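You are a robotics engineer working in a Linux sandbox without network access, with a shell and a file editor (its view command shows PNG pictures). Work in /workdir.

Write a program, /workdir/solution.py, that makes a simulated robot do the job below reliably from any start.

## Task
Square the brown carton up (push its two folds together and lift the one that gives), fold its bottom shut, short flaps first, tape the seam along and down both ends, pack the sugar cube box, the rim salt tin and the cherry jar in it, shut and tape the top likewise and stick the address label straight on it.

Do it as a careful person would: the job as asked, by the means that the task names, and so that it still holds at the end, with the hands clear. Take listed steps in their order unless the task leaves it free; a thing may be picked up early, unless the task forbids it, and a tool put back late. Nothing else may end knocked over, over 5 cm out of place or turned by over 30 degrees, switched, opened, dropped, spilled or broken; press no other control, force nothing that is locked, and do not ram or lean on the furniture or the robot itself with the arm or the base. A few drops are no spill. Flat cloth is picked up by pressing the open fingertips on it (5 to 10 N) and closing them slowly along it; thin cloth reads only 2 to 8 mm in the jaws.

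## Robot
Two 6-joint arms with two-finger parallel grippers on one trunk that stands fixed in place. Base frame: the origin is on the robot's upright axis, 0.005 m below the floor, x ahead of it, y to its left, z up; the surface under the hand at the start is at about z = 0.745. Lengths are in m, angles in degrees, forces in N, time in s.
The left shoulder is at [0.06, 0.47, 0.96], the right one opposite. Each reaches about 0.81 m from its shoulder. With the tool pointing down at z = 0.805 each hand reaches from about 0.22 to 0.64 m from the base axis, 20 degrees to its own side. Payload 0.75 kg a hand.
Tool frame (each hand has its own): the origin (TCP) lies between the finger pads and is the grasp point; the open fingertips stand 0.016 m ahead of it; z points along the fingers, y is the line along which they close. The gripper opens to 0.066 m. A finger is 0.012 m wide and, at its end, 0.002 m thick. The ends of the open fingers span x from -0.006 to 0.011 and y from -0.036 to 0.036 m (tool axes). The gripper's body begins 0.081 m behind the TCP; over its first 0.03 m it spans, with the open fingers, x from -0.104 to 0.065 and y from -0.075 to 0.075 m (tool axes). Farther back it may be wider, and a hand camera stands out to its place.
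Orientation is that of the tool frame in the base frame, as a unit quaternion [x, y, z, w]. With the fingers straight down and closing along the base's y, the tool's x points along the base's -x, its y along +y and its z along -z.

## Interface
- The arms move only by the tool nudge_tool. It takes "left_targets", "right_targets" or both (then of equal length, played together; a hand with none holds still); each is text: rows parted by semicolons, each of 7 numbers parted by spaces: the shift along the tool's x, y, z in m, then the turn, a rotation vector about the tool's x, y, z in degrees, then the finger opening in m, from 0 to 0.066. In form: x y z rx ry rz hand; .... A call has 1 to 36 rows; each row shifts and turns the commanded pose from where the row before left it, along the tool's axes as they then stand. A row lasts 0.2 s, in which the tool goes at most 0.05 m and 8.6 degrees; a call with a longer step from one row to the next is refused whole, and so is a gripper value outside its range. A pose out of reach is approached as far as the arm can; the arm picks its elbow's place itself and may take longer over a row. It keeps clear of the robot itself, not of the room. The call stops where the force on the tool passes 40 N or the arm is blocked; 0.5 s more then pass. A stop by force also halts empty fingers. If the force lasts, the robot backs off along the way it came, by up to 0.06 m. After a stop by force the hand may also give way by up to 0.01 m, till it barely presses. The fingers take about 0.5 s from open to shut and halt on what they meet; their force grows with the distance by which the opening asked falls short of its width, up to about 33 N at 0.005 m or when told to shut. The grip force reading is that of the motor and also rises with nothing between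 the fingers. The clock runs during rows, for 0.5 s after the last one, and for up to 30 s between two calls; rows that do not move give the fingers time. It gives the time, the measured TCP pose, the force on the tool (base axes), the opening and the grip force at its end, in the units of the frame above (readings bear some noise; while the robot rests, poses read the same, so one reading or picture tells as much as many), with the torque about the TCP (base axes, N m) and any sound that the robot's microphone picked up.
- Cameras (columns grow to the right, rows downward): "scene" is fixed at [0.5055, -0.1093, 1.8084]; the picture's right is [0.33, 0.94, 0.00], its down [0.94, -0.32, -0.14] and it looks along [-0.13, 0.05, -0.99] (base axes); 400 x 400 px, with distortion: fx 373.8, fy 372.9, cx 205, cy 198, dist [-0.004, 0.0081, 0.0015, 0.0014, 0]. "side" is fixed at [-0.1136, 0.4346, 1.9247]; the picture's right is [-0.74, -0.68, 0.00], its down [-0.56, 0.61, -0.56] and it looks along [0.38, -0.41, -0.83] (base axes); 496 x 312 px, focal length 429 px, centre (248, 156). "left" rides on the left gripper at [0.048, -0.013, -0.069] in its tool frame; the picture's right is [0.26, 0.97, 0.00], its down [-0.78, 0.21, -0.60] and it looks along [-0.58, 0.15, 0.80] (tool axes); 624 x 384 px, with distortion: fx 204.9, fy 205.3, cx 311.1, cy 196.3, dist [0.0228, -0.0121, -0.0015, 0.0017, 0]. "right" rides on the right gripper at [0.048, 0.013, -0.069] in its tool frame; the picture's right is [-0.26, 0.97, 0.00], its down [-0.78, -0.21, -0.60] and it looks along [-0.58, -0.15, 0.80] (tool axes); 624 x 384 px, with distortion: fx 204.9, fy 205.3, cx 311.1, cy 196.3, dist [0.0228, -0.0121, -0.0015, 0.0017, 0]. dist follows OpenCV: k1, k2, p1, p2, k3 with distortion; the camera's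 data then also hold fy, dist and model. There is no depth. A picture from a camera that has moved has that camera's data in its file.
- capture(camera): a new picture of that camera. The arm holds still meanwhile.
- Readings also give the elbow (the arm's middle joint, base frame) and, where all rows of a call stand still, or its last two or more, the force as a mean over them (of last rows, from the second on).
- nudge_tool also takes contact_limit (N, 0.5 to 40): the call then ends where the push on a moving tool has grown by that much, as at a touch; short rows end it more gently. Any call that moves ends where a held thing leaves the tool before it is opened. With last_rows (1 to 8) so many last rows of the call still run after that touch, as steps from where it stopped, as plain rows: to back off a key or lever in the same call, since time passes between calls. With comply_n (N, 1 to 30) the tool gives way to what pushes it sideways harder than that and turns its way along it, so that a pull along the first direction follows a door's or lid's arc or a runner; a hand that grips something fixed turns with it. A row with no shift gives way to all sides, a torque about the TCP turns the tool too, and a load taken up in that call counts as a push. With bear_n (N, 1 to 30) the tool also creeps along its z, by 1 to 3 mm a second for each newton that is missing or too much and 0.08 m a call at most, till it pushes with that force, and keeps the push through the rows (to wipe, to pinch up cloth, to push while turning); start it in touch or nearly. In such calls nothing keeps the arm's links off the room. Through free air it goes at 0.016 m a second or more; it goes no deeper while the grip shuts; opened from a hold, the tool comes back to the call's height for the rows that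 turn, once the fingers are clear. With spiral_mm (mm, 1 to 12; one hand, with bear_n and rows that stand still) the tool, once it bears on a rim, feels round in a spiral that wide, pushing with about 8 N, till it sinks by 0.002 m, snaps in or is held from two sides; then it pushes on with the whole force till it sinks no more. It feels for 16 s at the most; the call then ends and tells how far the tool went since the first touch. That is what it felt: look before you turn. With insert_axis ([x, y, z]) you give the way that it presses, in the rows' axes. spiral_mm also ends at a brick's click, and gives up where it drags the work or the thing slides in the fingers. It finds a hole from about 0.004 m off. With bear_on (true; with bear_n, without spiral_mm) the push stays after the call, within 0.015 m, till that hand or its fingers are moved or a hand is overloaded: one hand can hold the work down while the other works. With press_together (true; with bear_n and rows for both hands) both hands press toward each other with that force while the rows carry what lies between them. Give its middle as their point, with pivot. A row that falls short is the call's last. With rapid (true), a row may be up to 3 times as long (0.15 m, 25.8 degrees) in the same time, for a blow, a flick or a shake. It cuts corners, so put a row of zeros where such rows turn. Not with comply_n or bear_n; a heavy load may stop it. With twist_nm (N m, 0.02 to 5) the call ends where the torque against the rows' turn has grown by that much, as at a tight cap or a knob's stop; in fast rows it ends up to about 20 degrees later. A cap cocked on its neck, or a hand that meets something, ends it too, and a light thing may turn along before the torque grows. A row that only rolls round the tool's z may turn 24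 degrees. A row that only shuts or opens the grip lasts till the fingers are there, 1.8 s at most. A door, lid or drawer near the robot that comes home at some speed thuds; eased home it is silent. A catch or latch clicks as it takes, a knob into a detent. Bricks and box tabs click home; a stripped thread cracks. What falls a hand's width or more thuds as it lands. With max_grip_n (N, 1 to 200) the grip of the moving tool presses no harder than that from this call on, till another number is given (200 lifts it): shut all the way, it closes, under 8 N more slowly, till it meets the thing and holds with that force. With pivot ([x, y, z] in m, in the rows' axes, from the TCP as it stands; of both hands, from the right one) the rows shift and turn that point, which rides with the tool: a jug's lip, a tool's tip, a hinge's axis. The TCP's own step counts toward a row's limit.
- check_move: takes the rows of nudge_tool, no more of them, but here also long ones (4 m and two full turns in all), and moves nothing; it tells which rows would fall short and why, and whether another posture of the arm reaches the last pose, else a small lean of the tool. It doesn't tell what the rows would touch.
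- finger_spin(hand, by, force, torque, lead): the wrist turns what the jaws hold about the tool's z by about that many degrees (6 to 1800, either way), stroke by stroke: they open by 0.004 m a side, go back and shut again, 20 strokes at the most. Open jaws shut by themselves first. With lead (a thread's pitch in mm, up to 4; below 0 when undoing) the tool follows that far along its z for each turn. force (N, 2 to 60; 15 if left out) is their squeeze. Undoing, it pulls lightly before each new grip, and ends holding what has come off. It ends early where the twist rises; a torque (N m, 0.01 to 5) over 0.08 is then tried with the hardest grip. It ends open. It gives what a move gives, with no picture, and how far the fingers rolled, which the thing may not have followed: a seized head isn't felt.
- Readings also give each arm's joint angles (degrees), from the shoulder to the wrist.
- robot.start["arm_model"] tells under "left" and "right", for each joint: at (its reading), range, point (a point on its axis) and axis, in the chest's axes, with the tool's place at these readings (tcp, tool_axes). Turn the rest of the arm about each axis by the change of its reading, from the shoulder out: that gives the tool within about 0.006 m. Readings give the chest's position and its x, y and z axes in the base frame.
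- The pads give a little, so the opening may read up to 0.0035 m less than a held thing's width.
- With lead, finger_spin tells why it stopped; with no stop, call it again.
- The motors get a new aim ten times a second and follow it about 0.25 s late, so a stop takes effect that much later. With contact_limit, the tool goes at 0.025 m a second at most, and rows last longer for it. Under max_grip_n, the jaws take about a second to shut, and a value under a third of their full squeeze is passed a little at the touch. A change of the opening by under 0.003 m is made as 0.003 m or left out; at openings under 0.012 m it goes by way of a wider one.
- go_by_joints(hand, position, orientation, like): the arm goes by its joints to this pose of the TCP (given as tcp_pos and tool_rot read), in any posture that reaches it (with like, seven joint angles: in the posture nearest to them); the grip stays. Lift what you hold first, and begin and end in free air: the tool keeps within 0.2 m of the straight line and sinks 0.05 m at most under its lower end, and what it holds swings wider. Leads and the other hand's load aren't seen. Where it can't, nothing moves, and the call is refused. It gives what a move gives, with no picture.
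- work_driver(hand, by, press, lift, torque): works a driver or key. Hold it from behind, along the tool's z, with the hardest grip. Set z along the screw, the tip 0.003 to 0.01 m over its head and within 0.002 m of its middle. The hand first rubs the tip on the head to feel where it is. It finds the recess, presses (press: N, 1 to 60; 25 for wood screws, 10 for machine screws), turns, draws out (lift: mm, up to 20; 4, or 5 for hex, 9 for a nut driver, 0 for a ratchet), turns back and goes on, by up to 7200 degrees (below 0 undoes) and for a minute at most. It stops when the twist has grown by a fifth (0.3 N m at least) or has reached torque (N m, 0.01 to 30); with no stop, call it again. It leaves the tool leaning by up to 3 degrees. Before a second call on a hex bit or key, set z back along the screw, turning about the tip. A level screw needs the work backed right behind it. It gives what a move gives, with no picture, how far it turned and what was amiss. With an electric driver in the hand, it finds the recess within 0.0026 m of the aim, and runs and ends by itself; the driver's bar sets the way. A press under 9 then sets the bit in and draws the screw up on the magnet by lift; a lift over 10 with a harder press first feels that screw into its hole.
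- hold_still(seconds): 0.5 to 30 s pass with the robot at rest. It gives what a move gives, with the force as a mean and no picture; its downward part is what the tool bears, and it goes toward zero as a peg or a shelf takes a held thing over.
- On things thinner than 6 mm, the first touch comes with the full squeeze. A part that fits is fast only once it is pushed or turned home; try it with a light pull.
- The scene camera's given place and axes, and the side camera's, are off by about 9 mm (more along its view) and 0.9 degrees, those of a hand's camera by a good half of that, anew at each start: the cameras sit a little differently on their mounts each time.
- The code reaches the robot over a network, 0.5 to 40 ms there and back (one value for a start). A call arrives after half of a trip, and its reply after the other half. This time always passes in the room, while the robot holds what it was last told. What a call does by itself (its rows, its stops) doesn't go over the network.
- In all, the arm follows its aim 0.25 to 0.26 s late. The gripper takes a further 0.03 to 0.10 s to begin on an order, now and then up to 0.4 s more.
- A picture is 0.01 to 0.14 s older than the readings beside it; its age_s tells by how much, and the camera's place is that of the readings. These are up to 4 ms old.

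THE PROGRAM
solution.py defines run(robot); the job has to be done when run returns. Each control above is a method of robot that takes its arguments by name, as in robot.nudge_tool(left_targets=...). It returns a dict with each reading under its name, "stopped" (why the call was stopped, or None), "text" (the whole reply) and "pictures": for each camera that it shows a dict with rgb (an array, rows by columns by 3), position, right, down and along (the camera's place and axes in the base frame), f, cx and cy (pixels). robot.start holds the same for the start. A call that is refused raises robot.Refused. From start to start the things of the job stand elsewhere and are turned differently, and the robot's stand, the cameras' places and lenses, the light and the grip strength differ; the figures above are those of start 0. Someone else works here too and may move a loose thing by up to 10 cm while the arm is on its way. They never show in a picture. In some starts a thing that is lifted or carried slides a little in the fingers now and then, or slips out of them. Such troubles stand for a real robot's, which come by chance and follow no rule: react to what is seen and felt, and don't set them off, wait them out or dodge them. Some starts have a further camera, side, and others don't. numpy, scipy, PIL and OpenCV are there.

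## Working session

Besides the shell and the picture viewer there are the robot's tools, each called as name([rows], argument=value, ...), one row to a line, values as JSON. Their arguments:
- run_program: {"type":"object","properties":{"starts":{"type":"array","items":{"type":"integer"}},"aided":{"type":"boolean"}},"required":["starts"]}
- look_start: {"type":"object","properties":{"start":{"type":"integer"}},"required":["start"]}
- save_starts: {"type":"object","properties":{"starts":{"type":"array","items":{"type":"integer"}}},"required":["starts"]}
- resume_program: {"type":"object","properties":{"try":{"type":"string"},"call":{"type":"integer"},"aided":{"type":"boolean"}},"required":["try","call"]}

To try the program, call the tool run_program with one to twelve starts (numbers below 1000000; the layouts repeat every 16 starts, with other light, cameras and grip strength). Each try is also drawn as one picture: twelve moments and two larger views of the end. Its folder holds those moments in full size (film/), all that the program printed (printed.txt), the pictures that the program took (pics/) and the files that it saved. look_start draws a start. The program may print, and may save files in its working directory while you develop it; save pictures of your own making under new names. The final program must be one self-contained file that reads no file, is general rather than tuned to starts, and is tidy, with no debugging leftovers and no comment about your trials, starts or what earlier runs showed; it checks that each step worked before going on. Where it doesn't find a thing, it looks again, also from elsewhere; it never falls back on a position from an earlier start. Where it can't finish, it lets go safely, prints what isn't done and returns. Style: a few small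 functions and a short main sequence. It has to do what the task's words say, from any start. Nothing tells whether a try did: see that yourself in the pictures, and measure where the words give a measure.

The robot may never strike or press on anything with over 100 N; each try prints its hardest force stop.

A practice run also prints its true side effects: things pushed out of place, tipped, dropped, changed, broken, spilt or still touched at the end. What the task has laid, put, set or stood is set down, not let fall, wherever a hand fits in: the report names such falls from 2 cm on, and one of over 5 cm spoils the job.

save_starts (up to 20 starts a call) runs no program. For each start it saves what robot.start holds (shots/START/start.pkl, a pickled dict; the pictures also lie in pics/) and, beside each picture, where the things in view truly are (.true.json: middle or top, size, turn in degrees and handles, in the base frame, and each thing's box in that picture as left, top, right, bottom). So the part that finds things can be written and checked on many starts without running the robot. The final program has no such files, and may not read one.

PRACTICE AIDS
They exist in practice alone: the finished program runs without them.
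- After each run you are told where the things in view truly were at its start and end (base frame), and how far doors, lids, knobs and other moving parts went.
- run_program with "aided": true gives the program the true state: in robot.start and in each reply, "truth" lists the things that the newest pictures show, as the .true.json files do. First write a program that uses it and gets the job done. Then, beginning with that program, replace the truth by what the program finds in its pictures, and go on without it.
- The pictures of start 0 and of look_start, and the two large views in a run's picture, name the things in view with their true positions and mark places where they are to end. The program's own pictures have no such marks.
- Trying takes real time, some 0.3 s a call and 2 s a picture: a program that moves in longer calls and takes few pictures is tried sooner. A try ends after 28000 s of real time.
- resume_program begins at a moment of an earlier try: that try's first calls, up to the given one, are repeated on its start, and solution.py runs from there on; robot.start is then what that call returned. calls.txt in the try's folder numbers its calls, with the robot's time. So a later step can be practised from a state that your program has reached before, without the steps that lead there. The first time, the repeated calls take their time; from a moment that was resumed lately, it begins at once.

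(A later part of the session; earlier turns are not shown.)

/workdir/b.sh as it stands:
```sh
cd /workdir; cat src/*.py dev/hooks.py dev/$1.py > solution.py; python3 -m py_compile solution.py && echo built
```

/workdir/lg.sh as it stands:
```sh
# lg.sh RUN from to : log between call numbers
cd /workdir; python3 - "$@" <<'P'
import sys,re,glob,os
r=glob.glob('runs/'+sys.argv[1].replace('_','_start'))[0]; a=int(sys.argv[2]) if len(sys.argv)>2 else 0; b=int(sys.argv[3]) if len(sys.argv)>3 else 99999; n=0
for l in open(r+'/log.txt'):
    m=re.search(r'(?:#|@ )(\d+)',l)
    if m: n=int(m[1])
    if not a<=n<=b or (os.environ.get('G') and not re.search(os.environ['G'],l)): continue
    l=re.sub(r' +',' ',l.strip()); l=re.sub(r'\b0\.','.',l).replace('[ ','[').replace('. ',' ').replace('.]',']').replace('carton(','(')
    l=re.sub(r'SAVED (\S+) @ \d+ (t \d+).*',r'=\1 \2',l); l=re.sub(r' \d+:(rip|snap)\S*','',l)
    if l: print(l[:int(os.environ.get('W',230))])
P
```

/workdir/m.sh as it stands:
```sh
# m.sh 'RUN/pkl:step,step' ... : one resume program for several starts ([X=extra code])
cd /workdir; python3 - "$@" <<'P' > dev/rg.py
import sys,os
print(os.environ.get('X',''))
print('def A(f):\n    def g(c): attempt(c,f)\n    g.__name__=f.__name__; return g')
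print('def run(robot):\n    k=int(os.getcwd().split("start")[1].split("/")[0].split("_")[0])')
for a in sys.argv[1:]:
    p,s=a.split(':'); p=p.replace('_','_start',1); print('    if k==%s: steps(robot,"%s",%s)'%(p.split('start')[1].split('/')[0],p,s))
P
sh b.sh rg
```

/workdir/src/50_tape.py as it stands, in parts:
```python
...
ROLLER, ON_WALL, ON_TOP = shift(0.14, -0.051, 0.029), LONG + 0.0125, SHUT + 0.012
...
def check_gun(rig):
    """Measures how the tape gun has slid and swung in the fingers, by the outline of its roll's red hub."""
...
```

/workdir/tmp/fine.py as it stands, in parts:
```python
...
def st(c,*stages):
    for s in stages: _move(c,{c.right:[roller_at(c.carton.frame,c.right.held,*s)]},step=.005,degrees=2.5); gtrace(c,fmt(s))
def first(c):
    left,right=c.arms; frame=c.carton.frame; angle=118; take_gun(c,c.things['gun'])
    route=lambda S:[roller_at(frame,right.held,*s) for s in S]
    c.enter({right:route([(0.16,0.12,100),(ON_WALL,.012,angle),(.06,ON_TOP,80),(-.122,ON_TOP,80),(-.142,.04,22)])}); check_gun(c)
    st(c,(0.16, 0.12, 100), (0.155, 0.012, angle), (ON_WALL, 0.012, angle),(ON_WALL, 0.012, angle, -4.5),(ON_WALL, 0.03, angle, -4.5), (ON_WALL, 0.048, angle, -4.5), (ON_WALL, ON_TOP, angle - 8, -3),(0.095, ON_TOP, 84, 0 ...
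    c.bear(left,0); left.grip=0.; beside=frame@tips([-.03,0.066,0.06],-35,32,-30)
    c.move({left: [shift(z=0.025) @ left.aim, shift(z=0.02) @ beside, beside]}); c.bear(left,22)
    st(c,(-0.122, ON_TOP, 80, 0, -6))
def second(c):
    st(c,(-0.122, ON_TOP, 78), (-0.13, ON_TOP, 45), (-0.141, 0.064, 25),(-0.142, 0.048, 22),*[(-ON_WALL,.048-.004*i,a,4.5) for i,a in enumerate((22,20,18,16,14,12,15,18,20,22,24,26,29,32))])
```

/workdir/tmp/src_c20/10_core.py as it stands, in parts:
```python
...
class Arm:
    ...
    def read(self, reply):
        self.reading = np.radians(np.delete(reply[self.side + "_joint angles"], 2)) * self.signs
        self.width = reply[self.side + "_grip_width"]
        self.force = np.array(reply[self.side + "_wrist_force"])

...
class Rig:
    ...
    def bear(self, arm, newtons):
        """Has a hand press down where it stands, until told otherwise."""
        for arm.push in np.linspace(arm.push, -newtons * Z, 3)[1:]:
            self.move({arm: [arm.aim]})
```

```bash
cd /workdir && cat src/10_core.py
```

```text
"""Erects a flat carton, tapes its bottom, packs three goods, tapes its top and labels it."""
import contextlib
import copy
import itertools
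from functools import cached_property

import cv2
import numpy as np
from numpy.lib.stride_tricks import sliding_window_view
from scipy.optimize import least_squares
from scipy.spatial.transform import Rotation

X, Y, Z = np.eye(3)
OPEN = 0.066
CLEAR = 1.16


class Failed(Exception):
    """A step did not work."""


class Cramped(Failed):
    """A motion was not begun, for lack of room."""


def require(condition, complaint):
    if not condition:
        raise Failed(complaint)


# ---------------------------------------------------------------- geometry

def unit(v):
    return np.asarray(v, float) / np.linalg.norm(v)


def shift(x=0.0, y=0.0, z=0.0):
    pose = np.eye(4)
    pose[:3, 3] = x, y, z
    return pose


def turn(axis, degrees, about=(0.0, 0.0, 0.0)):
    pose = np.eye(4)
    pose[:3, :3] = cv2.Rodrigues(unit(axis) * np.radians(degrees))[0]
    pose[:3, 3] = about - pose[:3, :3] @ about
    return pose


def twist(six):
    """The pose given by a shift and a rotation vector."""
    pose = shift(*six[:3])
    pose[:3, :3] = cv2.Rodrigues(np.array(six[3:], float))[0]
    return pose


def place(x, y, z, yaw):
    return shift(x, y, z) @ turn(Z, yaw)


def inverse(pose):
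    return np.linalg.inv(pose)


def apply(pose, points):
    return np.asarray(points, float) @ pose[:3, :3].T + pose[:3, 3]


def rotvec(pose):
    return Rotation.from_matrix(pose[:3, :3]).as_rotvec()


def yaw_of(pose):
    return np.degrees(np.arctan2(pose[1, 0], pose[0, 0]))


def roll_of(pose):
    return np.degrees(np.arctan2(pose[2, 1], pose[2, 2]))


def heading(yaw, dip=0.0):
    """Unit vector with this bearing that points so many degrees below level."""
    yaw, dip = np.radians([yaw, dip])
    return np.array([np.cos(yaw) * np.cos(dip), np.sin(yaw) * np.cos(dip), -np.sin(dip)])


def tool(point, yaw, dip, roll=0.0):
    """Tool pose whose fingers point along heading(yaw, dip); at roll 0 they close level."""
    return shift(*point) @ turn(Z, yaw) @ turn(Y, 90 + dip) @ turn(Z, roll)


def tips(point, yaw, dip, roll=0.0):
    """As tool, but the point is where the fingertips end."""
    return tool(point, yaw, dip, roll) @ shift(z=-0.016)


def between(a, b, share):
    pose = a @ twist(np.r_[0, 0, 0, rotvec(inverse(a) @ b) * share])
    pose[:3, 3] = a[:3, 3] + share * (b[:3, 3] - a[:3, 3])
    return pose


def alike(pose, other):
    """A level pose, turned half round if that brings it nearer to another."""
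    return pose @ turn(Z, 180 * (pose[:3, 0] @ other[:3, 0] < 0))


def apart(a, b):
    """Distance and angle between two poses."""
    step = inverse(a) @ b
    return np.linalg.norm(step[:3, 3]), np.degrees(np.linalg.norm(rotvec(step)))


def divide(starts, routes, step, degrees):
    """Cuts routes of equal length into the same number of short straight steps."""
    fine = [[] for _ in routes]
    for goals in zip(*routes):
        count = 1 + int(max(max(np.divide(apart(a, b), (step, degrees))) for a, b in zip(starts, goals)))
        for poses, a, b in zip(fine, starts, goals):
            poses += [between(a, b, (i + 1) / count) for i in range(count)]
        starts = goals
    return fine


def grid(*axes):
    return np.stack(np.meshgrid(*axes, indexing="ij"), -1).reshape(-1, len(axes))


def around(pose, xs, ys, yaws=(0,)):
    """Poses shifted and turned from a pose in all these ways, the nearest first."""
    changes = sorted(grid(xs, ys, yaws), key=lambda change: np.linalg.norm(change * (1, 1, 0.003)))
    return [shift(x, y) @ turn(Z, yaw, pose[:3, 3]) @ pose for x, y, yaw in changes]


def span(reach, pitch):
    return np.arange(-reach, reach + pitch / 2, pitch)


# ---------------------------------------------------------------- arms

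UPPER_ARM, FOREARM, HAND = np.array([0.05955, 0.0, 0.3]), 0.3, 0.1997
JOINT_LOW = np.radians([-170, -98, 12, -171, -101, -171])
JOINT_HIGH = np.radians([170, 69.5, 161, 171, 122, 171])
PUSHING_ELBOW = np.radians(52)
FRICTION = np.radians([0.17, 1.12, 0.55, 0.2, 0.25, 0.2])
SAG = np.radians([0, 0.2, 0.125, 0.8, 0.45, 0])
STIFFNESS = np.array([160.0, 230.0, 400.0, 72.0, 110.0, 20.0])
FINGER_BALLS = np.array([(side * x, radius, z, radius) for side in (-1, 1) for x, z, radius in
                         ((0.005, 0.014, 0.002), (0.007, -0.004, 0.005), (0.01, -0.024, 0.009), (0.017, -0.054, 0.014))])
HAND_BALLS = [(x, y, -0.09, 0.015) for x in (-0.01, 0.01) for y in (-0.06, -0.03, 0.03, 0.06)] + [
    (0.054, -0.013, -0.084, 0.015), (0.054, 0.013, -0.084, 0.015), (-0.085, 0, -0.117, 0.03),
    (-0.005, 0, -0.125, 0.033), (-0.005, 0, -0.165, 0.033), (0, 0, -0.2, 0.035)]
NO_LOAD = 0.0, np.zeros((1, 4))


def spin(axis, angle):
    c, s = np.cos(angle), np.sin(angle)
    return np.array([[[1, 0, 0], [0, c, -s], [0, s, c]],
                     [[c, 0, s], [0, 1, 0], [-s, 0, c]],
                     [[c, -s, 0], [s, c, 0], [0, 0, 1]]][axis])


class Arm:
    """Kinematics and servo model of one arm. Joint angles are true ones: reading plus offset.

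    Its load is a mass and balls (x, y, z, radius) in the tool's frame, the first at the centre of gravity."""

    def __init__(self, side, start):
        self.side = side
        self.signs = np.array([-1, 1, 1, -1, 1, -1]) if side == "left" else np.ones(6)
        self.shoulder = np.add(start["chest position"], start["arm_model"][side]["point"][1])
        self.offset = np.zeros(6)
        self.load, self.cargo, self.held, self.taken = NO_LOAD, None, None, None
        self.grip = OPEN
        self.read(start)
        self.restart()

    def read(self, reply):
        self.reading = np.radians(np.delete(reply[self.side + "_joint angles"], 2)) * self.signs
        self.width = reply[self.side + "_grip_width"]
        self.force = np.array(reply[self.side + "_wrist_force"])

    def restart(self):
        self.sent, self.goal = self.fk(self.reading), self.reading.copy()
        self.drift, self.push = np.zeros(6), np.zeros(3)

    @property
    def q(self):
        return self.goal + self.offset

    @property
    def aim(self):
        return self.fk(self.q)

    @property
    def pose(self):
        return self.fk(self.reading + self.offset)

    @property
    def lag(self):
        return (self.aim - self.pose)[:3, 3]

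    @property
    def lost_load(self):
        return self.load is not NO_LOAD and self.width < self.grip + 0.005

    def chain(self, q):
        """Tool pose, a point on each joint's axis, and the axes."""
        waist = spin(2, q[0])
        elbow = self.shoulder + waist @ spin(1, q[1]) @ UPPER_ARM
        fore = waist @ spin(1, q[1] + q[2] - np.pi / 2)
        wrist = elbow + FOREARM * fore[:, 0]
        hand = fore @ spin(0, q[3]) @ spin(1, q[4])
        pose = shift(*(wrist + HAND * hand[:, 0]))
        pose[:3, :3] = hand @ spin(0, q[5]) @ spin(1, np.pi / 2)
        points = np.array([self.shoulder, self.shoulder, elbow, wrist, wrist, wrist])
        return pose, points, np.array([Z, waist[:, 1], waist[:, 1], fore[:, 0], hand[:, 1], hand[:, 0]])

    def fk(self, q):
        return self.chain(q)[0]

    def balls(self, q):
        """Balls that fill the forearm, the hand and its load."""
        pose, points, _ = self.chain(q)
        finger = FINGER_BALLS + (0, self.grip / 2, 0, 0)
        balls = np.vstack([finger, finger * (1, -1, 1, 1), HAND_BALLS, self.load[1]])
        forearm = np.linspace(points[3], points[2], 8)[1:5]
        return np.r_[np.c_[apply(pose, balls[:, :3]), balls[:, 3]], np.c_[forearm, [0.028] * 4]]

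    def leeway(self, path):
        """About how far the hand could stray from a path before a joint reached its end or the wrist came straight."""
        q = np.array(path) - self.offset
        bend = np.min(q[:, 4] * np.sign(q[0, 4])) - 0.06
        return min(0.2 * np.min([q - JOINT_LOW, JOINT_HIGH - q]), 0.2 * bend,
                   1 - np.cos((q[:, 2].min() - JOINT_LOW[2]) / 2))

    def postures(self, pose):
        """The joint angles that give a pose, with the wrist bent either way."""
        wrist = pose[:3, 3] - HAND * pose[:3, 2] - self.shoulder
        out, span, upper = np.hypot(*wrist[:2]), np.linalg.norm(wrist), np.linalg.norm(UPPER_ARM)
        if not 0.1 < span < upper + FOREARM:
            return []
        lean = np.arctan2(out, wrist[2]) - np.arccos((upper ** 2 + span ** 2 - FOREARM ** 2) / (2 * upper * span))
        a, b = np.arctan2(wrist[1], wrist[0]), lean - np.arctan2(UPPER_ARM[0], UPPER_ARM[2])
        c = (np.arctan2(out - upper * np.sin(lean), wrist[2] - upper * np.cos(lean)) - b) % (2 * np.pi)
        m = (spin(2, a) @ spin(1, b + c - np.pi / 2)).T @ pose[:3, :3] @ spin(1, -np.pi / 2)
        both = np.array([[a, b, c, np.arctan2(s * m[1, 0], -s * m[2, 0]), s * np.arccos(np.clip(m[0, 0], -1, 1)),
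                          np.arctan2(s * m[0, 1], s * m[0, 2])] for s in (1, -1)])
        return [q for q in both if np.all((q - self.offset > JOINT_LOW) & (q - self.offset < JOINT_HIGH))]

    def ik(self, pose, near=None):
        """The posture for a pose that continues from `near`; None if there is none."""
        near = self.q if near is None else near
        return next((q for q in self.postures(pose) if abs(q[3] - near[3]) < np.pi / 2 and abs(q[5] - near[5]) < 2), None)

    def follows(self, q, route):
        """Whether the arm can go along the whole route from posture q."""
        for pose in divide([self.fk(q)], [route], 0.05, 12)[0]:
            q = self.ik(pose, q)
            if q is None:
                return False
        return True

    def entry(self, route):
        """The nearest posture from which the whole route can be followed."""
        for q in sorted(self.postures(route[0]), key=lambda q: np.abs(q - self.q).sum()):
            if self.follows(q, route):
                return q
        raise Failed("the %s arm does not reach" % self.side)

    def climb(self, q, height):
        """Postures that take the hand from q straight up to a height, with the wrist held stiff."""
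        path = [q]
        for _ in range(25):
            pose, points, axes = self.chain(path[-1])
            rise = min(height - min(pose[2, 3], points[3, 2]), 0.035)
            if rise < 0.005:
                break
            rates = np.cross(axes[:3], pose[:3, 3] - points[:3])
            change = np.linalg.solve(rates @ rates.T + 0.001 * np.eye(3), rates @ Z * rise)
            path.append(np.clip(path[-1] + np.r_[change, 0, 0, 0], JOINT_LOW + self.offset, JOINT_HIGH + self.offset))
        return path

    def order(self, q):
        """The pose to command so that the joints come to rest at q despite friction and weight."""
        pose, points, axes = self.chain(q)
        elbow, wrist = points[2], points[3]
        links = [(0.79, 0.25 * self.shoulder + 0.75 * elbow, 2), (0.73, 0.38 * elbow + 0.62 * wrist, 3),
                 (0.67, apply(pose, [-0.01, 0, -0.114]), 6)]

        def torque(mass, centre, joints=6):
            return 9.81 * mass * np.sum(np.cross(points - centre, Z) * axes, 1) * (np.arange(6) < joints)

        self.drift = np.clip(self.drift + (q - self.q) / np.radians(0.1), -1, 1)
        self.goal = q - self.offset
        strain = torque(self.load[0], apply(pose, self.load[1][0, :3])) - np.cross(axes, pose[:3, 3] - points) @ self.push
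        sag = SAG * sum(torque(*link) for link in links) + strain / STIFFNESS
        return self.fk(np.minimum(self.goal + self.drift * FRICTION - sag, JOINT_HIGH + 0.007))

    def rows(self, order, count):
        """Rows of nudge_tool that take the commanded pose to `order`."""
        start, rows = self.sent, []
        for i in range(count):
            step = inverse(self.sent) @ between(start, order, (i + 1) / count)
            rows.append(" ".join("%.6f" % v for v in (*step[:3, 3], *np.degrees(rotvec(step)), self.grip)))
            self.sent = self.sent @ step
        return rows


class Rig:
    """Both arms, moved in true base coordinates."""

    def __init__(self, robot):
        self.robot = robot
        self.arms = self.left, self.right = Arm("left", robot.start), Arm("right", robot.start)

    def note(self, reply):
        for arm in self.arms:
            arm.read(reply)
        return reply

    def wait(self):
        self.note(self.robot.hold_still(seconds=0.5))

    def send(self, paths, gently=False, **options):
        """Has the robot run joint paths together, gently in slow, short bursts. False if it stops short."""
        rows, burst = {arm: [] for arm in paths}, 3 if gently else 36
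        for i in range(max(map(len, paths.values()))):
            goals = {arm: path[min(i, len(path) - 1)] for arm, path in paths.items()}
            swing = max(np.abs(q - arm.q).max() for arm, q in goals.items()) / np.radians(10)
            orders = {arm: arm.order(q) for arm, q in goals.items()}
            count = 1 + int(max(swing, *(max(np.divide(apart(arm.sent, orders[arm]), (0.049, 8.5))) for arm in paths)))
            for arm in paths:
                rows[arm] += arm.rows(orders[arm], count * (1 + gently))
        for i in range(0, max(map(len, rows.values())), burst):
            targets = {arm.side + "_targets": ";".join(rows[arm][i:i + burst]) for arm in paths}
            reply = self.note(self.robot.nudge_tool(**targets, **options))
            if reply["stopped"] or "out of reach" in reply["text"]:
                return False
        return True

    def play(self, paths, **options):
        """Runs joint paths together. After a stop, which mere friction can cause, it goes on gently while it gets on."""
        stalls = []
        while not self.send(paths, bool(stalls), **options):
            paths = {arm: paths.get(arm, [arm.q]) for arm in self.arms}
            for arm in self.arms:
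                self.resync(arm)
            require(not any(arm.lost_load for arm in paths), "something has slipped out of the fingers")
            headway = max(np.argmin(np.abs(np.subtract(path, arm.q)).sum(1)) for arm, path in paths.items())
            stalls.append(headway < 1 + all(arm.goal[2] > PUSHING_ELBOW for arm in paths))
            require(sum(stalls) < 4, "a move was cut short")
            paths = {arm: path[min(headway, len(path) - 1):] for arm, path in paths.items()}

    def jump(self, arm, q):
        """Lets the robot find its own way to a posture. False if it finds none."""
        before = arm.goal, arm.drift
        pose = arm.order(q)
        try:
            self.note(self.robot.go_by_joints(hand=arm.side, position=pose[:3, 3].tolist(),
                                              orientation=Rotation.from_matrix(pose[:3, :3]).as_quat().tolist(),
                                              like=np.insert(np.degrees(arm.goal) * arm.signs, 2, 0).tolist()))
        except self.robot.Refused:
            arm.goal, arm.drift = before
            return False
        arm.sent = pose
        return True

    def resync(self, arm):
        """Makes the commanded pose known, where the arm now stands."""
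        push = arm.push
        arm.restart()
        self.jump(arm, arm.q)
        if push.any():
            arm.push = push
            self.send({arm: [arm.q]})

    def trace(self, routes, step, degrees):
        """Joint paths that take each tool along straight lines through its list of poses."""
        paths = {arm: [arm.q] for arm in routes}
        for arm, poses in zip(routes, divide([arm.aim for arm in routes], list(routes.values()), step, degrees)):
            for pose in poses:
                paths[arm].append(arm.ik(pose, paths[arm][-1]))
                if paths[arm][-1] is None:
                    raise Failed("the %s arm does not reach" % arm.side)
        return {arm: path[1:] + path[-1:] for arm, path in paths.items()}

    def move(self, routes, step=0.01, degrees=5.0):
        self.play(self.trace(routes, step, degrees))

    def swing(self, goals, degrees=6.0):
        """Takes each arm to its joint angles by turning all joints evenly."""
        count = 1 + int(max(np.abs(q - arm.q).max() for arm, q in goals.items()) / np.radians(degrees))
        self.play({arm: [*np.linspace(arm.q, q, count + 1)[1:], q] for arm, q in goals.items()})

    def rise(self, *arms, height=CLEAR):
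        self.play({arm: arm.climb(arm.q, height) for arm in arms})

    def park(self, arm):
        """Takes a hand out of the other's way."""
        self.rise(arm)
        self.swing({arm: arm.q * (0, 1, 1, 1, 1, 1)})

    def enter(self, routes, height=CLEAR):
        """Brings each hand to the first pose of its route, in a posture that suits all of it."""
        self.descend({arm: arm.entry(route) for arm, route in routes.items()}, height)

    def descend(self, goals, height=CLEAR):
        """Takes each arm to its joint angles from above."""
        self.rise(*goals, height=height)
        descents = {arm: arm.climb(q, height)[::-1] for arm, q in goals.items()}
        for arm, path in descents.items():
            if path[0][4] * arm.q[4] > 0.05 or not self.jump(arm, path[0]):
                self.swing({arm: path[0]})
        self.play(descents)

    def settle(self, arm):
        """Makes up for what a hand has come to rest beside its aim."""
        require(arm.lag[2] > -0.015, "the fingers have landed on something")
        self.move({arm: [shift(*arm.lag[:2]) @ arm.aim]})

    def jaws(self, arm, width, force=200):
        arm.grip = width
        self.play({arm: [arm.q] * 3}, max_grip_n=force)

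    def bear(self, arm, newtons):
        """Has a hand press down where it stands, until told otherwise."""
        for arm.push in np.linspace(arm.push, -newtons * Z, 3)[1:]:
            self.move({arm: [arm.aim]})
```

```bash
cd /workdir && W=200 sh lg.sh 150_288 0 2000 | tail -60; grep -n "def tape_tail" -A22 src/*.py; cat dev/hooks.py | head -150
```

```text
spot gun .97 (.384 -.611 9) [1 4] 0
#338 gun believed [6 - 21] -15.6 true [3 -5 23] in -.9 out -15.7 w 21.8
#345 gun believed [6 - 21] -15.5 true [3 1 27] in -.6 out -16.5 w 21.8
#349 [.16 .12 100] rigid [159 119] 100 true [153 2 124] 100.8 out -0 lag [-2 -1 -1] w21.8
#351 [.155 .012 118] rigid [153 11] 118 true [149 3 16] 118.5 out -0 lag [-3 -2 -1] w21.8
#353 [.137 .012 118] rigid [139 7] 117 true [135 3 12] 118.0 out -1 lag [1 -3 -4] w21.8
#355 [.137 .012 118 -4.5] rigid [125 19] 122 true [135 8 12] 116.8 out -3 lag [6 -5 -1] w23.1 RIP
#357 [.137 .03 118 -4.5] rigid [125 39] 122 true [134 6 31] 117.1 out -2 lag [6 -5 1] w23.1 RIP
#359 [.137 .048 118 -4.5] rigid [125 57] 122 true [134 7 49] 117.3 out -2 lag [6 -5 1] w23.1 RIP
#361 [.137 .0705 110 -3] rigid [119 73] 115 true [118 4 73] 114.5 out -1 lag [1 -1 -6] w21.8
#363 [.095 .0705 84 0 -6] rigid [101 70] 82 true [93 - 71] 83.5 out -1 lag [- -3 12] w21.8 RIP
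#365 [.06 .0705 80 0 -6] rigid [66 70] 78 true [60 -4 71] 79.3 out -1 lag [1 -3 12] w21.8 RIP,
#373 [-.122 .0705 80 0 -6] rigid [-125 63] 80 true [-131 -19 65] 81.1 out 3 lag [-2 -1 5] w21.8 RIP,
=first373 t 652
#375 [-.122 .0705 78] rigid [-122 67] 78 true [-127 -24 69] 78.9 out 4 lag [1 -2 -4] w21.8
#377 [-.13 .0705 45] rigid [-132 69] 45 true [-135 -25 67] 46.2 out 3 lag [-1 -2 -2] w21.8
#379 [-.141 .064 25] rigid [-143 61] 25 true [-146 -28 60] 26.5 out 3 lag [-2 -3 -2] w21.8
#381 [-.142 .048 22] rigid [-141 47] 22 true [-145 -25 44] 23.3 out 3 lag [1 -2 -1] w21.8
#383 [-.137 .048 22 4.5] rigid [-127 56] 18 true [-140 -35 40] 24.7 out 5 lag [-5 -3 -1] w22.8
#385 [-.137 .044 20 4.5] rigid [-126 52] 16 true [-140 -43 33] 23.4 out 8 lag [-4 -4 -1] w22.8
#387 [-.137 .04 18 4.5] rigid [-127 47] 15 true [-140 -43 29] 21.6 out 8 lag [-4 -4 -1] w22.8
#389 [-.137 .036 16 4.5] rigid [-127 44] 13 true [-139 -43 26] 19.7 out 8 lag [-3 -3 1] w23.1
#391 [-.137 .032 14 4.5] rigid [-128 40] 11 true [-139 -44 21] 17.3 out 8 lag [-4 -4 -1] w23.1
#393 [-.137 .028 12 4.5] rigid [-128 35] 10 true [-138 -43 17] 16.0 out 8 lag [-3 -4 1] w23.1
#395 [-.137 .024 15 4.5] rigid [-127 32] 11 true [-138 -42 14] 17.9 out 8 lag [-4 -4 -2] w23.1
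#397 [-.137 .02 18 4.5] rigid [-126 28] 14 true [-139 -43 10] 21.0 out 8 lag [-4 -5 -2] w23.1
#399 [-.137 .016 20 4.5] rigid [-126 24] 16 true [-140 -44 5] 22.9 out 8 lag [-4 -4 -3] w23.1
#401 [-.137 .012 22 4.5] rigid [-125 22] 18 true [-140 -46 4] 24.7 out 9 lag [-4 -4 -1] w23.1
#403 [-.137 .008 24 4.5] rigid [-124 17] 19 true [-139 -47 ] 26.1 out 9 lag [-4 -4 -2] w23.1
#405 [-.137 .004 26 4.5] rigid [-124 12] 21 true [-141 -45 -5] 28.5 out 9 lag [-4 -4 -3] w23.1
#407 [-.137 0 29 4.5] rigid [-123 9] 24 true [-141 -45 -8] 31.7 out 9 lag [-4 -5 -2] w23.1
#409 [-.137 -.004 32 4.5] rigid [-122 5] 27 true [-140 -47 -10] 33.7 out 9 lag [-5 -4 -3] w23.1
=second409 t 681
src/40_carton.py:224:def tape_tail(view, carton, end):
src/40_carton.py-225-    """How much warmer than the card beside it an end wall looks where the tape should come down."""
src/40_carton.py-226-    on, beside = (apply(carton.frame, grid([end * LONG], (-y, y), (0.03, 0.036, 0.042))) for y in (0.008, 0.05))
src/40_carton.py-227-    return np.nan_to_num(sample(view.tone, view.project(on)) - sample(view.tone, view.project(beside))).mean(0) @ WARM
src/40_carton.py-228-
src/40_carton.py-229-
src/40_carton.py-230-def which_side(cell, carton):
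src/40_carton.py-231-    """Tells on which side a taped carton lies, by where the tape comes down its left end wall."""
src/40_carton.py-232-    view = next(view for view in cell.views if view.camera.arm is cell.left)
src/40_carton.py-233-    other = Carton(carton.pose @ shift(y=(UNFOLDED - SHUT) * np.sign(carton.roll)), -carton.roll, *carton.ends)
src/40_carton.py-234-    return max(carton, other, key=lambda lying: tape_tail(view, lying, -1))
src/40_carton.py-235-
src/40_carton.py-236-
src/40_carton.py-237-def turn_upright(cell):
src/40_carton.py-238-    """Rolls the carton over onto its taped bottom."""
src/40_carton.py-239-    def ways(carton):
src/40_carton.py-240-        return [(carton, Carton(carton.pose, 180 * side, *carton.ends), (0, -0.017), 0.02, aside, level * side)
src/40_carton.py-241-                for level, aside, side in itertools.product((90, 145), (0, -0.04), (1, -1)) if side * carton.roll >= 0]
src/40_carton.py-242-
src/40_carton.py-243-    def turn_it_over(rig, carton):
src/40_carton.py-244-        room_to_crease(rig, Carton(carton.pose, 0, SHUT, UNFOLDED))
src/40_carton.py-245-        rig.also(roll_over, ways(carton))
src/40_carton.py-246-

# ================= DEV HOOKS
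import pickle, os, sys, traceback, time, builtins
np.set_printoptions(precision=3, suppress=True, linewidth=220)
REAL='/runs/' in os.getcwd()
def print(*a,**k):
    if REAL:
        with open('log.txt','a') as f: builtins.print(*a,**k,file=f)
    else: builtins.print(*a,**k)
class Spy:
    def __init__(s, robot): s.r=robot; s.start=robot.start; s.Refused=robot.Refused; s.n=0; s.H=[]; s.T={}; s.seen(robot.start); s.t=0
    def seen(s,o):
        for t in o.get('truth') or []: s.T[t['name']]=dict(t,n=s.n)
    def __getattr__(s,name):
        f=getattr(s.r,name)
        def call(**kw):
            try: o=f(**kw)
            except s.Refused as e: s.refused=getattr(s.__dict__,'refused',0)+1; raise
            s.n+=1; s.seen(o); s.H+=['%d:'%s.n+l[7:11] for l in o['text'].split('\n') if l.startswith('heard')]; s.t=o.get('time_s',s.t)
            ex=[l for l in o['text'].split('\n') if not l.startswith(('left_','right_','chest','time_s','taken','left joints','right joints','stops so','stopped in','heard: rip','heard: snap'))]
            if ex or o['stopped']: print('  #%d'%s.n,name,o['stopped'],' | '.join(ex)[:260])
            return o
        return call
def wrap(d,p=360.): return (d+p/2)%p-p/2
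def fmt(o):
    if isinstance(o,Thing): return o.name.split()[-1]+fmt(o.pose)
    if isinstance(o,np.ndarray) and o.shape==(4,4): return '(%.3f %.3f %.0f)'%(o[0,3],o[1,3],yaw_of(o))
    if isinstance(o,(tuple,list)): return '['+' '.join(map(fmt,o))+']'
    return '%.3g'%o if isinstance(o,(float,np.floating)) else getattr(o,'__name__',str(o))
def show(rig,*arms,tag=''):
    for a in arms: print('#%d %s %s at'%(rig.robot.n,tag,a.side[0]),a.pose[:3,3],'err',((a.pose-a.aim)[:3,3]*1e3).round(1),'w %.4f'%a.width)
_possible=possible
def possible(cell,motion,options,things,least):
    t=time.time(); o=_possible(cell,motion,options,things,least)
    if o: r=Rehearsal(cell,things,-1); motion(r,*o)
    print(' ?%s %.0fs'%(motion.__name__,time.time()-t),*([fmt(o).replace('carton',''),why(cell,motion,o,things) if 'why' in globals() else 'room %.0f'%(r.room*1e3)] if o else ['no']),end=';'); return o
_choose=choose
def choose(cell,motion,options,things,*a):
    t=time.time(); o=_choose(cell,motion,options,things,*a); r=Rehearsal(cell,things,-1); motion(r,*o)
    print(' plan %s %.0fs room %.0f'%(motion.__name__,time.time()-t,r.room*1e3),fmt(o)); return o
def true_frame(T,age=99999,now=0):
    g=lambda n:(lambda t:t if t and now-t['n']<age else None)(T.get('brown carton '+n if n else 'brown carton'))
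    th=[g(n)['now'] for n in('left wall','right wall') if g(n)]+[180-g(n)['now'] for n in ['back wall'] if g(n)]; th=np.radians(th[0]) if th else np.pi/2
    w=np.array([np.cos(th),np.sin(th),0]); n=np.array([np.sin(th),-np.cos(th),0])
    M={'front':(-.085*w-.002*Y,-Y,.0555),'back':(.085*w+.002*Y,Y,.0555),'left':(-.12*X-.002*n,-n,.0515),'right':(.12*X+.002*n,n,.0515)}; a=[];b=[]
    for k,(p,o,h) in M.items():
        t=g('' if k=='front' else k+' wall')
        if t: a.append(p); b.append(t['centre'])
        for e,s in(('bottom',1),('top',-1)):
            t=g('%s %s flap'%(k,e))
            if t: a.append(p+s*h*Z); b.append(t['pivot'])
    if len(a)<3: return None,0,''
    a,b=np.array(a),np.array(b); R_=Rotation.align_vectors(b-b.mean(0),a-a.mean(0))[0].as_matrix(); K=shift(*(b.mean(0)-R_@a.mean(0))); K[:3,:3]=R_
    fl=' | '.join(' '.join('%d'%g('%s %s flap'%(k,e))['now'] if g('%s %s flap'%(k,e)) else '?' for k in('left','right','front','back')) for e in('bottom','top'))
    return K,np.degrees(th),fl
def report(cell,tag,age=4):
    r=cell.robot; K,th,fl=true_frame(r.T,age,r.n); c=cell.carton; txt=''
    if K is not None:
        if isinstance(c,Carton):
            E=inverse(c.pose)@K; d=E[:3,3]-c.stance[:3,3]; txt='err %s yaw %.1f roll %.0f tilt %.1f'%((d*1e3).round(),yaw_of(E),np.degrees(np.arctan2(E[2,1],E[2,2])),np.degrees(E[2,0]))
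        else:
            t=r.T['brown carton']; txt='err %s yaw %.1f'%(((apply(inverse(c.pose),t['centre'])-[0,0,.002])*1e3).round(),t['yaw']+90-yaw_of(c.pose))
        txt+=' th %.0f fl %s'%(th,fl)
    print('#%d'%r.n,tag,txt,*r.H); r.H=[]
def fingers(cell,tag,*arms):
    if not(REAL and isinstance(cell,Cell)): return
    r=cell.robot; r.capture(camera='side' if 'side' in CAMS else 'scene'); K,th,fl=true_frame(r.T,1,r.n)
    if K is None: return print(tag,'unseen')
    E=inverse(cell.carton.pose)@K
    print('#%d'%r.n,tag,'roll %.0f th %.0f'%(np.degrees(np.arctan2(E[2,1],E[2,2])),th),*['%s%s f%.0f'%(a.side[0],(apply(inverse(K)@a.pose,[(0,s*a.width/2,.016) for s in ((-1,1) if a.width>.005 else [0])])*1e3).round().ravel(),np.linalg.norm(a.force)) for a in arms],'lag %.0f'%(1e3*sum(abs((a.aim-a.pose)[:3,3]@K[:3,0]) for a in arms)))
def truth_locate(cell,*shapes,**k):
    if not REAL: cell.carton=shapes[0]; return shapes[0]
    r=cell.robot; r.capture(camera='side' if 'side' in CAMS else 'scene'); K,th,fl=true_frame(r.T,1,r.n); c=min(shapes,key=lambda s:abs(abs(K[2,2])-abs(s.stance[2,2])))
    c.pose=place(*K[:2,3],c.pose[2,3],yaw_of(K)); cell.carton=c; report(cell,'TL',1); return c
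def peek(cell,tag='',*arms):
    if REAL and isinstance(cell,Cell):
        cell.robot.capture(camera='side' if 'side' in CAMS else 'scene'); report(cell,'  '+tag+' '+' '.join(a.side[0]+str((((inverse(cell.carton.pose)@a.pose)-(inverse(cell.carton.pose)@a.aim))[:3,3]*1e3).round()) for a in arms),1)
_play=Rig.play
def play(s,paths,**o):
    def tr():
        if REAL:
            with open('trace.txt','a') as f: builtins.print(s.robot.n,[x.name for x in traceback.extract_stack() if x.name not in('play','tr','move','<module>')][-1][:12],*['%s%s e%s f%s w%.1f'%(a.side[0],(a.pose[:3,3]*1e3).round().astype(int),((a.pose-a.aim)[:3,3]*1e3).round(1),a.force.round().astype(int),a.width*1e3) for a in s.arms if a in paths or np.abs(a.pose-a.aim)[:3,3].max()>.004],file=f)
            with open('joints.pkl','ab') as f: pickle.dump([(s.robot.n,a.side,a.goal,a.reading,a.drift,a.force,a.offset,a.load[0],a.push) for a in paths],f)
    try: _play(s,paths,**o)
    finally: tr()
Rig.play=play
_touch=Cell.touch_table
def touch_table(s,a): z=a.shoulder[2]; _touch(s,a); print('  touch %s %.1f'%(a.side[0],(z-a.shoulder[2])*1e3),end='')
Cell.touch_table=touch_table
CAMS=[]; HITS=[]
_fit=fit_carton
def fit_carton(v,c): o=_fit(v,c); HITS.append(int(o[2])); return o
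_locate=Cell.locate
def locate(cell,*shapes,**k):
    HITS.clear(); was=shapes[0].pose
    try: return _locate(cell,*shapes,**k)
    finally: save(cell,'loc%d'%cell.robot.n,0); report(cell,'LOC %s moved %s skew %.0f hits %s'%(fmt(cell.carton.pose),fmt(inverse(was)@cell.carton.pose),getattr(cell.carton,'skew',0),HITS))
Cell.locate=locate
_shows=Cell.shows
def shows(s,m): o=_shows(s,m); print('  shows %.2f'%search.score); return o
Cell.shows=shows
_search=search
def search(*a): o=_search(*a); search.score=o[1]; return o
_spot=Thing.spot
TRUE={'flat carton':('brown carton',90),'label feeder':('address label',90),'tape gun':('red tape gun',0),'leaflet':('leaflet',90)}
def spot(s,views,near,reach,*a):
    ok=_spot(s,views,near,reach,*a); n,dy=TRUE.get(s.name,(s.name,0)); t=SPY[0].T.get(n) if SPY else None
    print('  spot',s.name.split()[-1],'%.2f'%search.score,fmt(s.pose) if ok else 'NO',*([((s.pose[:2,3]-t['centre'][:2])*1e3).round(),'%.0f'%wrap(yaw_of(s.pose)-t['yaw']-dy) if len(s.yaws)>1 else ''] if t and ok else []),end=';' if reach>.21 else '\n'); return ok
Thing.spot=spot; SPY=[]
_look=Camera.look
def look(s,robot):
    rgb=robot.capture(camera=s.name)['pictures'][s.name]['rgb']; v=View(s,rgb)
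    if REAL:
        with open('views.pkl','ab') as f: pickle.dump((robot.n,s.name,v.reading,v.pose,cv2.imencode('.png',rgb)[1]),f)
    return v
Camera.look=look
class _P(pickle.Pickler):
    def persistent_id(s,o): return o.__name__ if isinstance(o,type) and o in (Cell,Arm,Camera,Thing,Carton,Tippable) else 'robot' if isinstance(o,(Spy,View)) else None
class _U(pickle.Unpickler):
    def persistent_load(s,n): return globals().get(n)
def save(cell,name,say=1):
    if REAL: _P(open(name+'.pkl','wb')).dump((cell.robot.n,list(CAMS),cell))
    if REAL and say: print('SAVED',name,'@',cell.robot.n,'t %.0f real %.0f'%(cell.robot.t,time.time()-T0))
def load(path,robot=None):
    n,cams,cell=_U(open('/workdir/runs/'+path+'.pkl','rb')).load(); CAMS[:]=cams; cell.robot=robot
    if robot: robot.n=n
    c=cell.carton; cell.views=[]; cell.daring=0
    for a in cell.arms:
        if not a.load[0]: a.load=NO_LOAD
    if isinstance(c,Carton): cell.carton=Carton(c.pose,c.roll,*c.ends); cell.carton.skew=c.skew
    k=int(path.split('start')[1].split('/')[0]); TB=pickle.load(open('/workdir/dev/tables.pkl','rb'))
    if int(path[:3])<116: cell.table=TB.get(k,TB[k%16])
    fresh={t.name:t for t in known_things().values()}
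    for a in cell.arms: a.cargo=getattr(a,'cargo',None)
    for k_,t in list(cell.things.items()):
        if hasattr(t,'postures'): t.postures=fresh[t.name].postures; t.marks=t.postures[t.tipped].marks
        if not hasattr(t,'postures') and (k_ in('gun','jar') or not hasattr(t,'tipped')):
            cell.things[k_]=fresh[t.name].at(t.pose)
            for a in cell.arms:
                if a.cargo is t: a.cargo=cell.things[k_]
    for t in cell.besides():
        if t.name in fresh and not isinstance(t,Tippable): t.marks,t.boxes,t.yaws,t.round=fresh[t.name].marks,fresh[t.name].boxes,fresh[t.name].yaws,fresh[t.name].round
    return cell
T0=time.time()
def steps(robot,path,*todo):
    cell=begin(robot,path)
    try:
        for f in todo: f(cell); save(cell,'%s%d'%(f.__name__.strip('<>'),cell.robot.n))
    except Failed as e: print('FAILED',e,[f.name for f in traceback.extract_tb(e.__traceback__)][1:]); peek(cell); save(cell,'fail')
def begin(robot,path=None):
```

```bash
cd /workdir && ls runs/150_start288 | head -20; sed -n 370,376p runs/150_start288/calls.txt | cut -c1-250; sed -n 150,260p dev/hooks.py; grep -h -o "[0-9]*:[a-z,]\{3,4\}" runs/143_start288/log.txt | tr '\n' ' '; echo;  grep -h -o "[0-9]*:[a-z,]\{3,4\}" runs/143_start287/log.txt | tr '\n' ' '
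```

```text
calls.txt
film
film.png
first373.pkl
joints.pkl
log.txt
pics
printed.txt
second409.pkl
solution.py
trace.txt
views.pkl
370 643.1 s nudge_tool
371 650.8 s nudge_tool
372 651.9 s nudge_tool
373 651.9 s capture
374 653.2 s nudge_tool
375 653.2 s capture
376 658.8 s nudge_tool
def begin(robot,path=None):
    spy=Spy(robot); SPY[:]=[spy]
    if path: return load(path,spy)
    CAMS[:]=list(robot.start['pictures']); return Cell(spy)
def probe(cell,tag,a):
    if not REAL: return False
    I=inverse(cell.carton.pose); e=I[:3,:3]@(a.pose-a.aim)[:3,3]
    peek(cell,'%s F%s rot%s'%(tag,(I[:3,:3]@a.force).round(),np.degrees(rotvec(I@a.pose@inverse(I@a.aim))).round()),a); return np.linalg.norm(e)>.012
def gun_true(cell,tag=''):
    if not(REAL and isinstance(cell,Cell)): return
    r=cell.robot
    for cam in ['side']*('side' in CAMS)+['scene','right']:
        r.capture(camera=cam); t=r.T.get('red tape gun')
        if t and t['n']==r.n: break
    else: return print('gun unseen')
    I=GUN_GRASP@inverse(cell.right.pose); a=apply(I,t['centre']); d=a-apply(I,t['handles'][0])
    S=GUN_GRASP@cell.right.held; print('#%d gun'%r.n,tag,'believed',(apply(S,(0,0,.029))*1e3).round(),'%.1f'%np.degrees(np.arcsin(S[2,0])),'true',(a*1e3).round(),'in %.1f out %.1f w %.1f'%(np.degrees(np.arctan2(d[1],np.hypot(d[0],d[2])))-11.2,np.degrees(np.arctan2(d[2],d[0])),cell.right.width*1e3))
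def good_true(cell,tag,good,pose):
    if not(REAL and isinstance(cell,Cell)): return
    r=cell.robot
    for cam in ['side']*('side' in CAMS)+['right','left','scene']:
        r.capture(camera=cam); t=r.T.get(good.name)
        if t and t['n']==r.n: return print('#%d'%r.n,tag,good.name[-3:],((apply(inverse(pose),t['centre'])-good.boxes[0].mean(0))*1e3).round(),'yaw %.0f'%wrap(t['yaw']-yaw_of(pose)),'w',*['%.1f'%(a.width*1e3) for a in cell.arms],*r.H)
        if not r.T: return
    print(tag,'unseen')
_move=Rig.move
def move(s,routes,*a,**k):
    _move(s,routes,*a,**k)
    if REAL and isinstance(s,Cell):
        fr=sys._getframe(1); n=fr.f_code.co_name
        if n in('reach','open_flat'*(fr.f_locals.get('angle',116) in (76,92,116) or 'ALL' in globals()),'bend_past_square','press_front_flap','run_tape') or n=='crease_short_flaps' and routes is fr.f_locals['folding']: peek(s,n[:6],*routes)
        if n=='carry' and len(routes[s.left])>1: fingers(s,'carried',*s.arms)
Rig.move=move
_feel=Cell.feel
def feel(s,steps,*a):
    o=_feel(s,steps,*a)
    if sys._getframe(1).f_code.co_name=='carry': fingers(s,'felt',*s.arms)
    return o
Cell.feel=feel
def _after(name,g):
    f=globals()[name]
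    def h(*a): o=f(*a); g(*a); return o
    h.__name__=name; globals()[name]=h
_after('check_gun',gun_true); _after('move_good',lambda r,g,e,*_:good_true(r,'left',g,e)); _after('drag_good',lambda r,g,e,*_:good_true(r,'dragged',g,e))
_tail=tape_tail
def tape_tail(v,c,e):
    t=_tail(v,c,e); print('tail %d %.2f'%(e,t)); return t
363:rip, 364:rip, 372:rip, 376:snap 694:rip, 695:rip 701:rip 703:rip, 705:rip, 707:snap 
257:rip, 258:rip, 264:rip 266:rip, 268:rip, 270:snap 606:rip 610:rip, 611:rip, 619:rip, 621:rip 623:rip, 
```

```bash
cd /workdir && cat tmp/tl.py && python3 tmp/tl.py 143 2>&1 | tail -5
```

```text
exec(open('dev/off.py').read())
def wall(v,F,side,res=.0016):
    T=F@shift(side*(LONG))@turn(Z,90*side)@turn(X,90)
    xs=np.arange(-.05,.05,res); ys=np.arange(-.03,.075,res)[::-1]; G=np.stack(np.meshgrid(xs,ys),-1); uv=v.project(apply(T,np.dstack([G,0*G[...,0]]))).astype(np.float32)
    return cv2.remap(v.rgb[...,::-1].copy(),uv[...,0],uv[...,1],cv2.INTER_CUBIC)
def tapes(batches):
    for b in batches:
        for d in sorted(glob.glob('runs/%s_start*'%b)):
            for f in sorted(glob.glob(d+'/tape[0-9]*.pkl'),key=lambda f:int(f.split('tape')[-1][:-4])):
                n=int(f.split('tape')[-1][:-4]); c=load(f[5:-4],_R()); yield d[5:],n,c,views_of(d[5:],c,range(n-2,n+1))
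if __name__=='__main__':
    ims=[]
    for run,n,c,vs in tapes(sys.argv[1:]):
        im=wall(vs[0],c.carton.frame,-1); im=np.vstack([np.zeros((11,im.shape[1],3),np.uint8),im]); cv2.putText(im,run[1:3]+'.'+run[9:]+'bt'[c.carton.ends[0]==SHUT],(0,9),0,.36,(0,255,0)); ims.append(im)
    ims+=[0*ims[0]]*(-len(ims)%23)
    cv2.imwrite('tmp/tl.png',np.vstack([np.hstack(ims[i:i+23]) for i in range(0,len(ims),23)]))
```

View /workdir/tmp/tl.png

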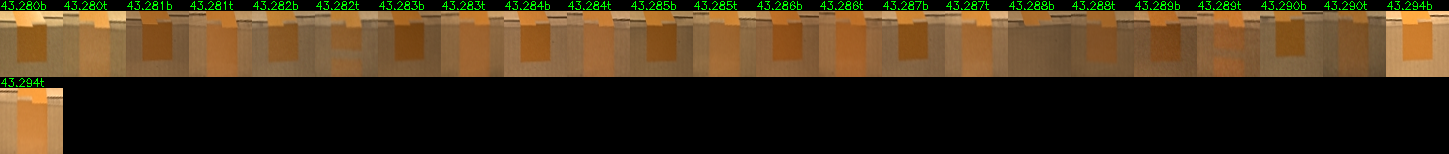

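```bash
cd /workdir && python3 - <<'P'
s=open('tmp/fine.py').read()
s=s[:s.index('def second')]+'''def second(c):
    check_gun(c)
    st(c,(-0.122, ON_TOP, 78)); check_gun(c); st(c, (-0.13, ON_TOP, 45), (-0.141, 0.064, 25)); check_gun(c); st(c,(-0.142, 0.04, 22),(-ON_WALL, 0.04, 22, 4.5),(-ON_WALL, 0.025, 22, 4.5),(-ON_WALL, 0.01, 22, 4.5)); check_gun(c)
    st(c,(-0.142, 0.01, 22)); check_gun(c)
'''
s=s.replace("    c.bear(left,0); left.grip","    check_gun(c); c.bear(left,0); left.grip").replace("st(c,(-0.122, ON_TOP, 80, 0, -6))","st(c,(0, ON_TOP, 80, 0, -6),(-0.06, ON_TOP, 80, 0, -6),(-0.1, ON_TOP, 80, 0, -6),(-0.122, ON_TOP, 80, 0, -6))")
open('tmp/fine.py','w').write(s)
P
X="$(cat tmp/fine.py)" sh m.sh 143_288/shut326:first,second
```

```text
built
```

resume_program(try="143_start288", call=326, aided=true)

```text
start 288: the program ran to its end; ended at 680 s after 86 calls; force stops 0; side effects: gift carton back bottom is still touched; gift gun is still touched; picture: runs/151_start288/film.png
truly, at the start (base frame, m): brown carton middle [0.407, -0.194, 0.75], turned -92.0 degrees; sugar cube box middle [0.505, -0.037, 0.765], turned -11.0 degrees; brown carton inside top [0.357, -0.192, 0.836], turned -92.0 degrees; rim salt tin middle [0.382, 0.242, 0.765], turned -99.0 degrees; cherry jar middle [0.388, -0.016, 0.778], turned -57.0 degrees; address label middle [0.491, 0.12, 0.823], turned -92.0 degrees; brown carton back wall middle [0.4, -0.364, 0.759], turned to 178.0 degrees (shut 90.0, open 0.0); brown carton back bottom flap middle [0.301, -0.36, 0.759], turned to 0.0 degrees (shut 90.0, open 0.0); brown carton back top flap middle [0.498, -0.368, 0.759], turned to 0.0 degrees (shut 90.0, open 0.0); brown carton left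 wall middle [0.408, -0.159, 0.757], turned to 2.0 degrees (shut 90.0, open 0.0); brown carton front bottom flap middle [0.308, -0.19, 0.75], turned to 0.0 degrees (shut 90.0, open 0.0); brown carton front top flap middle [0.506, -0.199, 0.75], turned to 0.0 degrees (shut 90.0, open 0.0); brown carton left bottom flap middle [0.314, -0.155, 0.757], turned to 0.0 degrees (shut 90.0, open 0.0); brown carton right bottom flap middle [0.303, -0.395, 0.753], turned to -0.0 degrees (shut 90.0, open 0.0); brown carton left top flap middle [0.503, -0.163, 0.757], turned to 0.0 degrees (shut 90.0, open 0.0); label feeder middle [0.517, 0.12, 0.785], turned -92.0 degrees
truly, at the end (base frame, m): brown carton middle [0.331, -0.298, 0.889], turned -45.0 degrees; sugar cube box middle [0.478, -0.003, 0.765], turned 18.0 degrees; brown carton inside top [0.392, -0.237, 0.939], turned -45.0 degrees; rim salt tin middle [0.382, 0.242, 0.765], turned -99.0 degrees; cherry jar middle [0.388, 0.08, 0.778], turned -58.0 degrees; address label middle [0.491, 0.12, 0.823], turned -92.0 degrees; brown carton back bottom flap middle [0.418, -0.201, 0.945], turned to 90.3 degrees (shut 90.0, open 0.0); red tape gun middle [0.198, -0.066, 0.994], turned -41.0 degrees; brown carton left bottom flap middle [0.334, -0.178, 0.941], turned to 90.0 degrees (shut 90.0, open 0.0); brown carton back wall middle [0.448, -0.17, 0.889], turned to 87.9 degrees (shut 90.0, open 0.0); brown carton front bottom flap middle [0.361, -0.268, 0.945], turned to 90.2 degrees (shut 90.0, open 0.0); brown carton left wall middle [0.303, -0.149, 0.889], turned to 92.1 degrees (shut 90.0, open 0.0); brown carton right bottom flap middle [0.444, -0.291, 0.941], turned to 90.0 degrees (shut 90.0, open 0.0); brown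 carton back top flap middle [0.447, -0.171, 0.791], turned to 1.9 degrees (shut 90.0, open 0.0); brown carton right wall middle [0.476, -0.32, 0.889], turned to 92.1 degrees (shut 90.0, open 0.0); brown carton left top flap middle [0.303, -0.149, 0.794], turned to 0.0 degrees (shut 90.0, open 0.0)
truly, parts that move: brown carton back wall turns from 90 (shut) to 0 (open) degrees: 178 at the start, 87.9 to 178 on the way, 87.9 at the end; brown carton back bottom flap turns from 90 (shut) to 0 (open) degrees: 0 at the start, 0 to 90.3 on the way, 90.3 at the end; brown carton back top flap turns from 90 (shut) to 0 (open) degrees: 0 at the start, 0 to 1.9 on the way, 1.9 at the end; brown carton left wall turns from 90 (shut) to 0 (open) degrees: 2 at the start, 2 to 92.1 on the way, 92.1 at the end; brown carton front bottom flap turns from 90 (shut) to 0 (open) degrees: 0 at the start, 0 to 90.3 on the way, 90.2 at the end; brown carton front top flap turns from 90 (shut) to 0 (open) degrees: 0 at the start, 0 to 2 on the way, 2 at the end; brown carton left bottom flap turns from 90 (shut) to 0 (open) degrees: 0 at the start, 0 to 90 on the way, 90 at the end; brown carton right bottom flap turns from 90 (shut) to 0 (open) degrees: -0 at the start, -0 to 90 on the way, 90 at the end
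```

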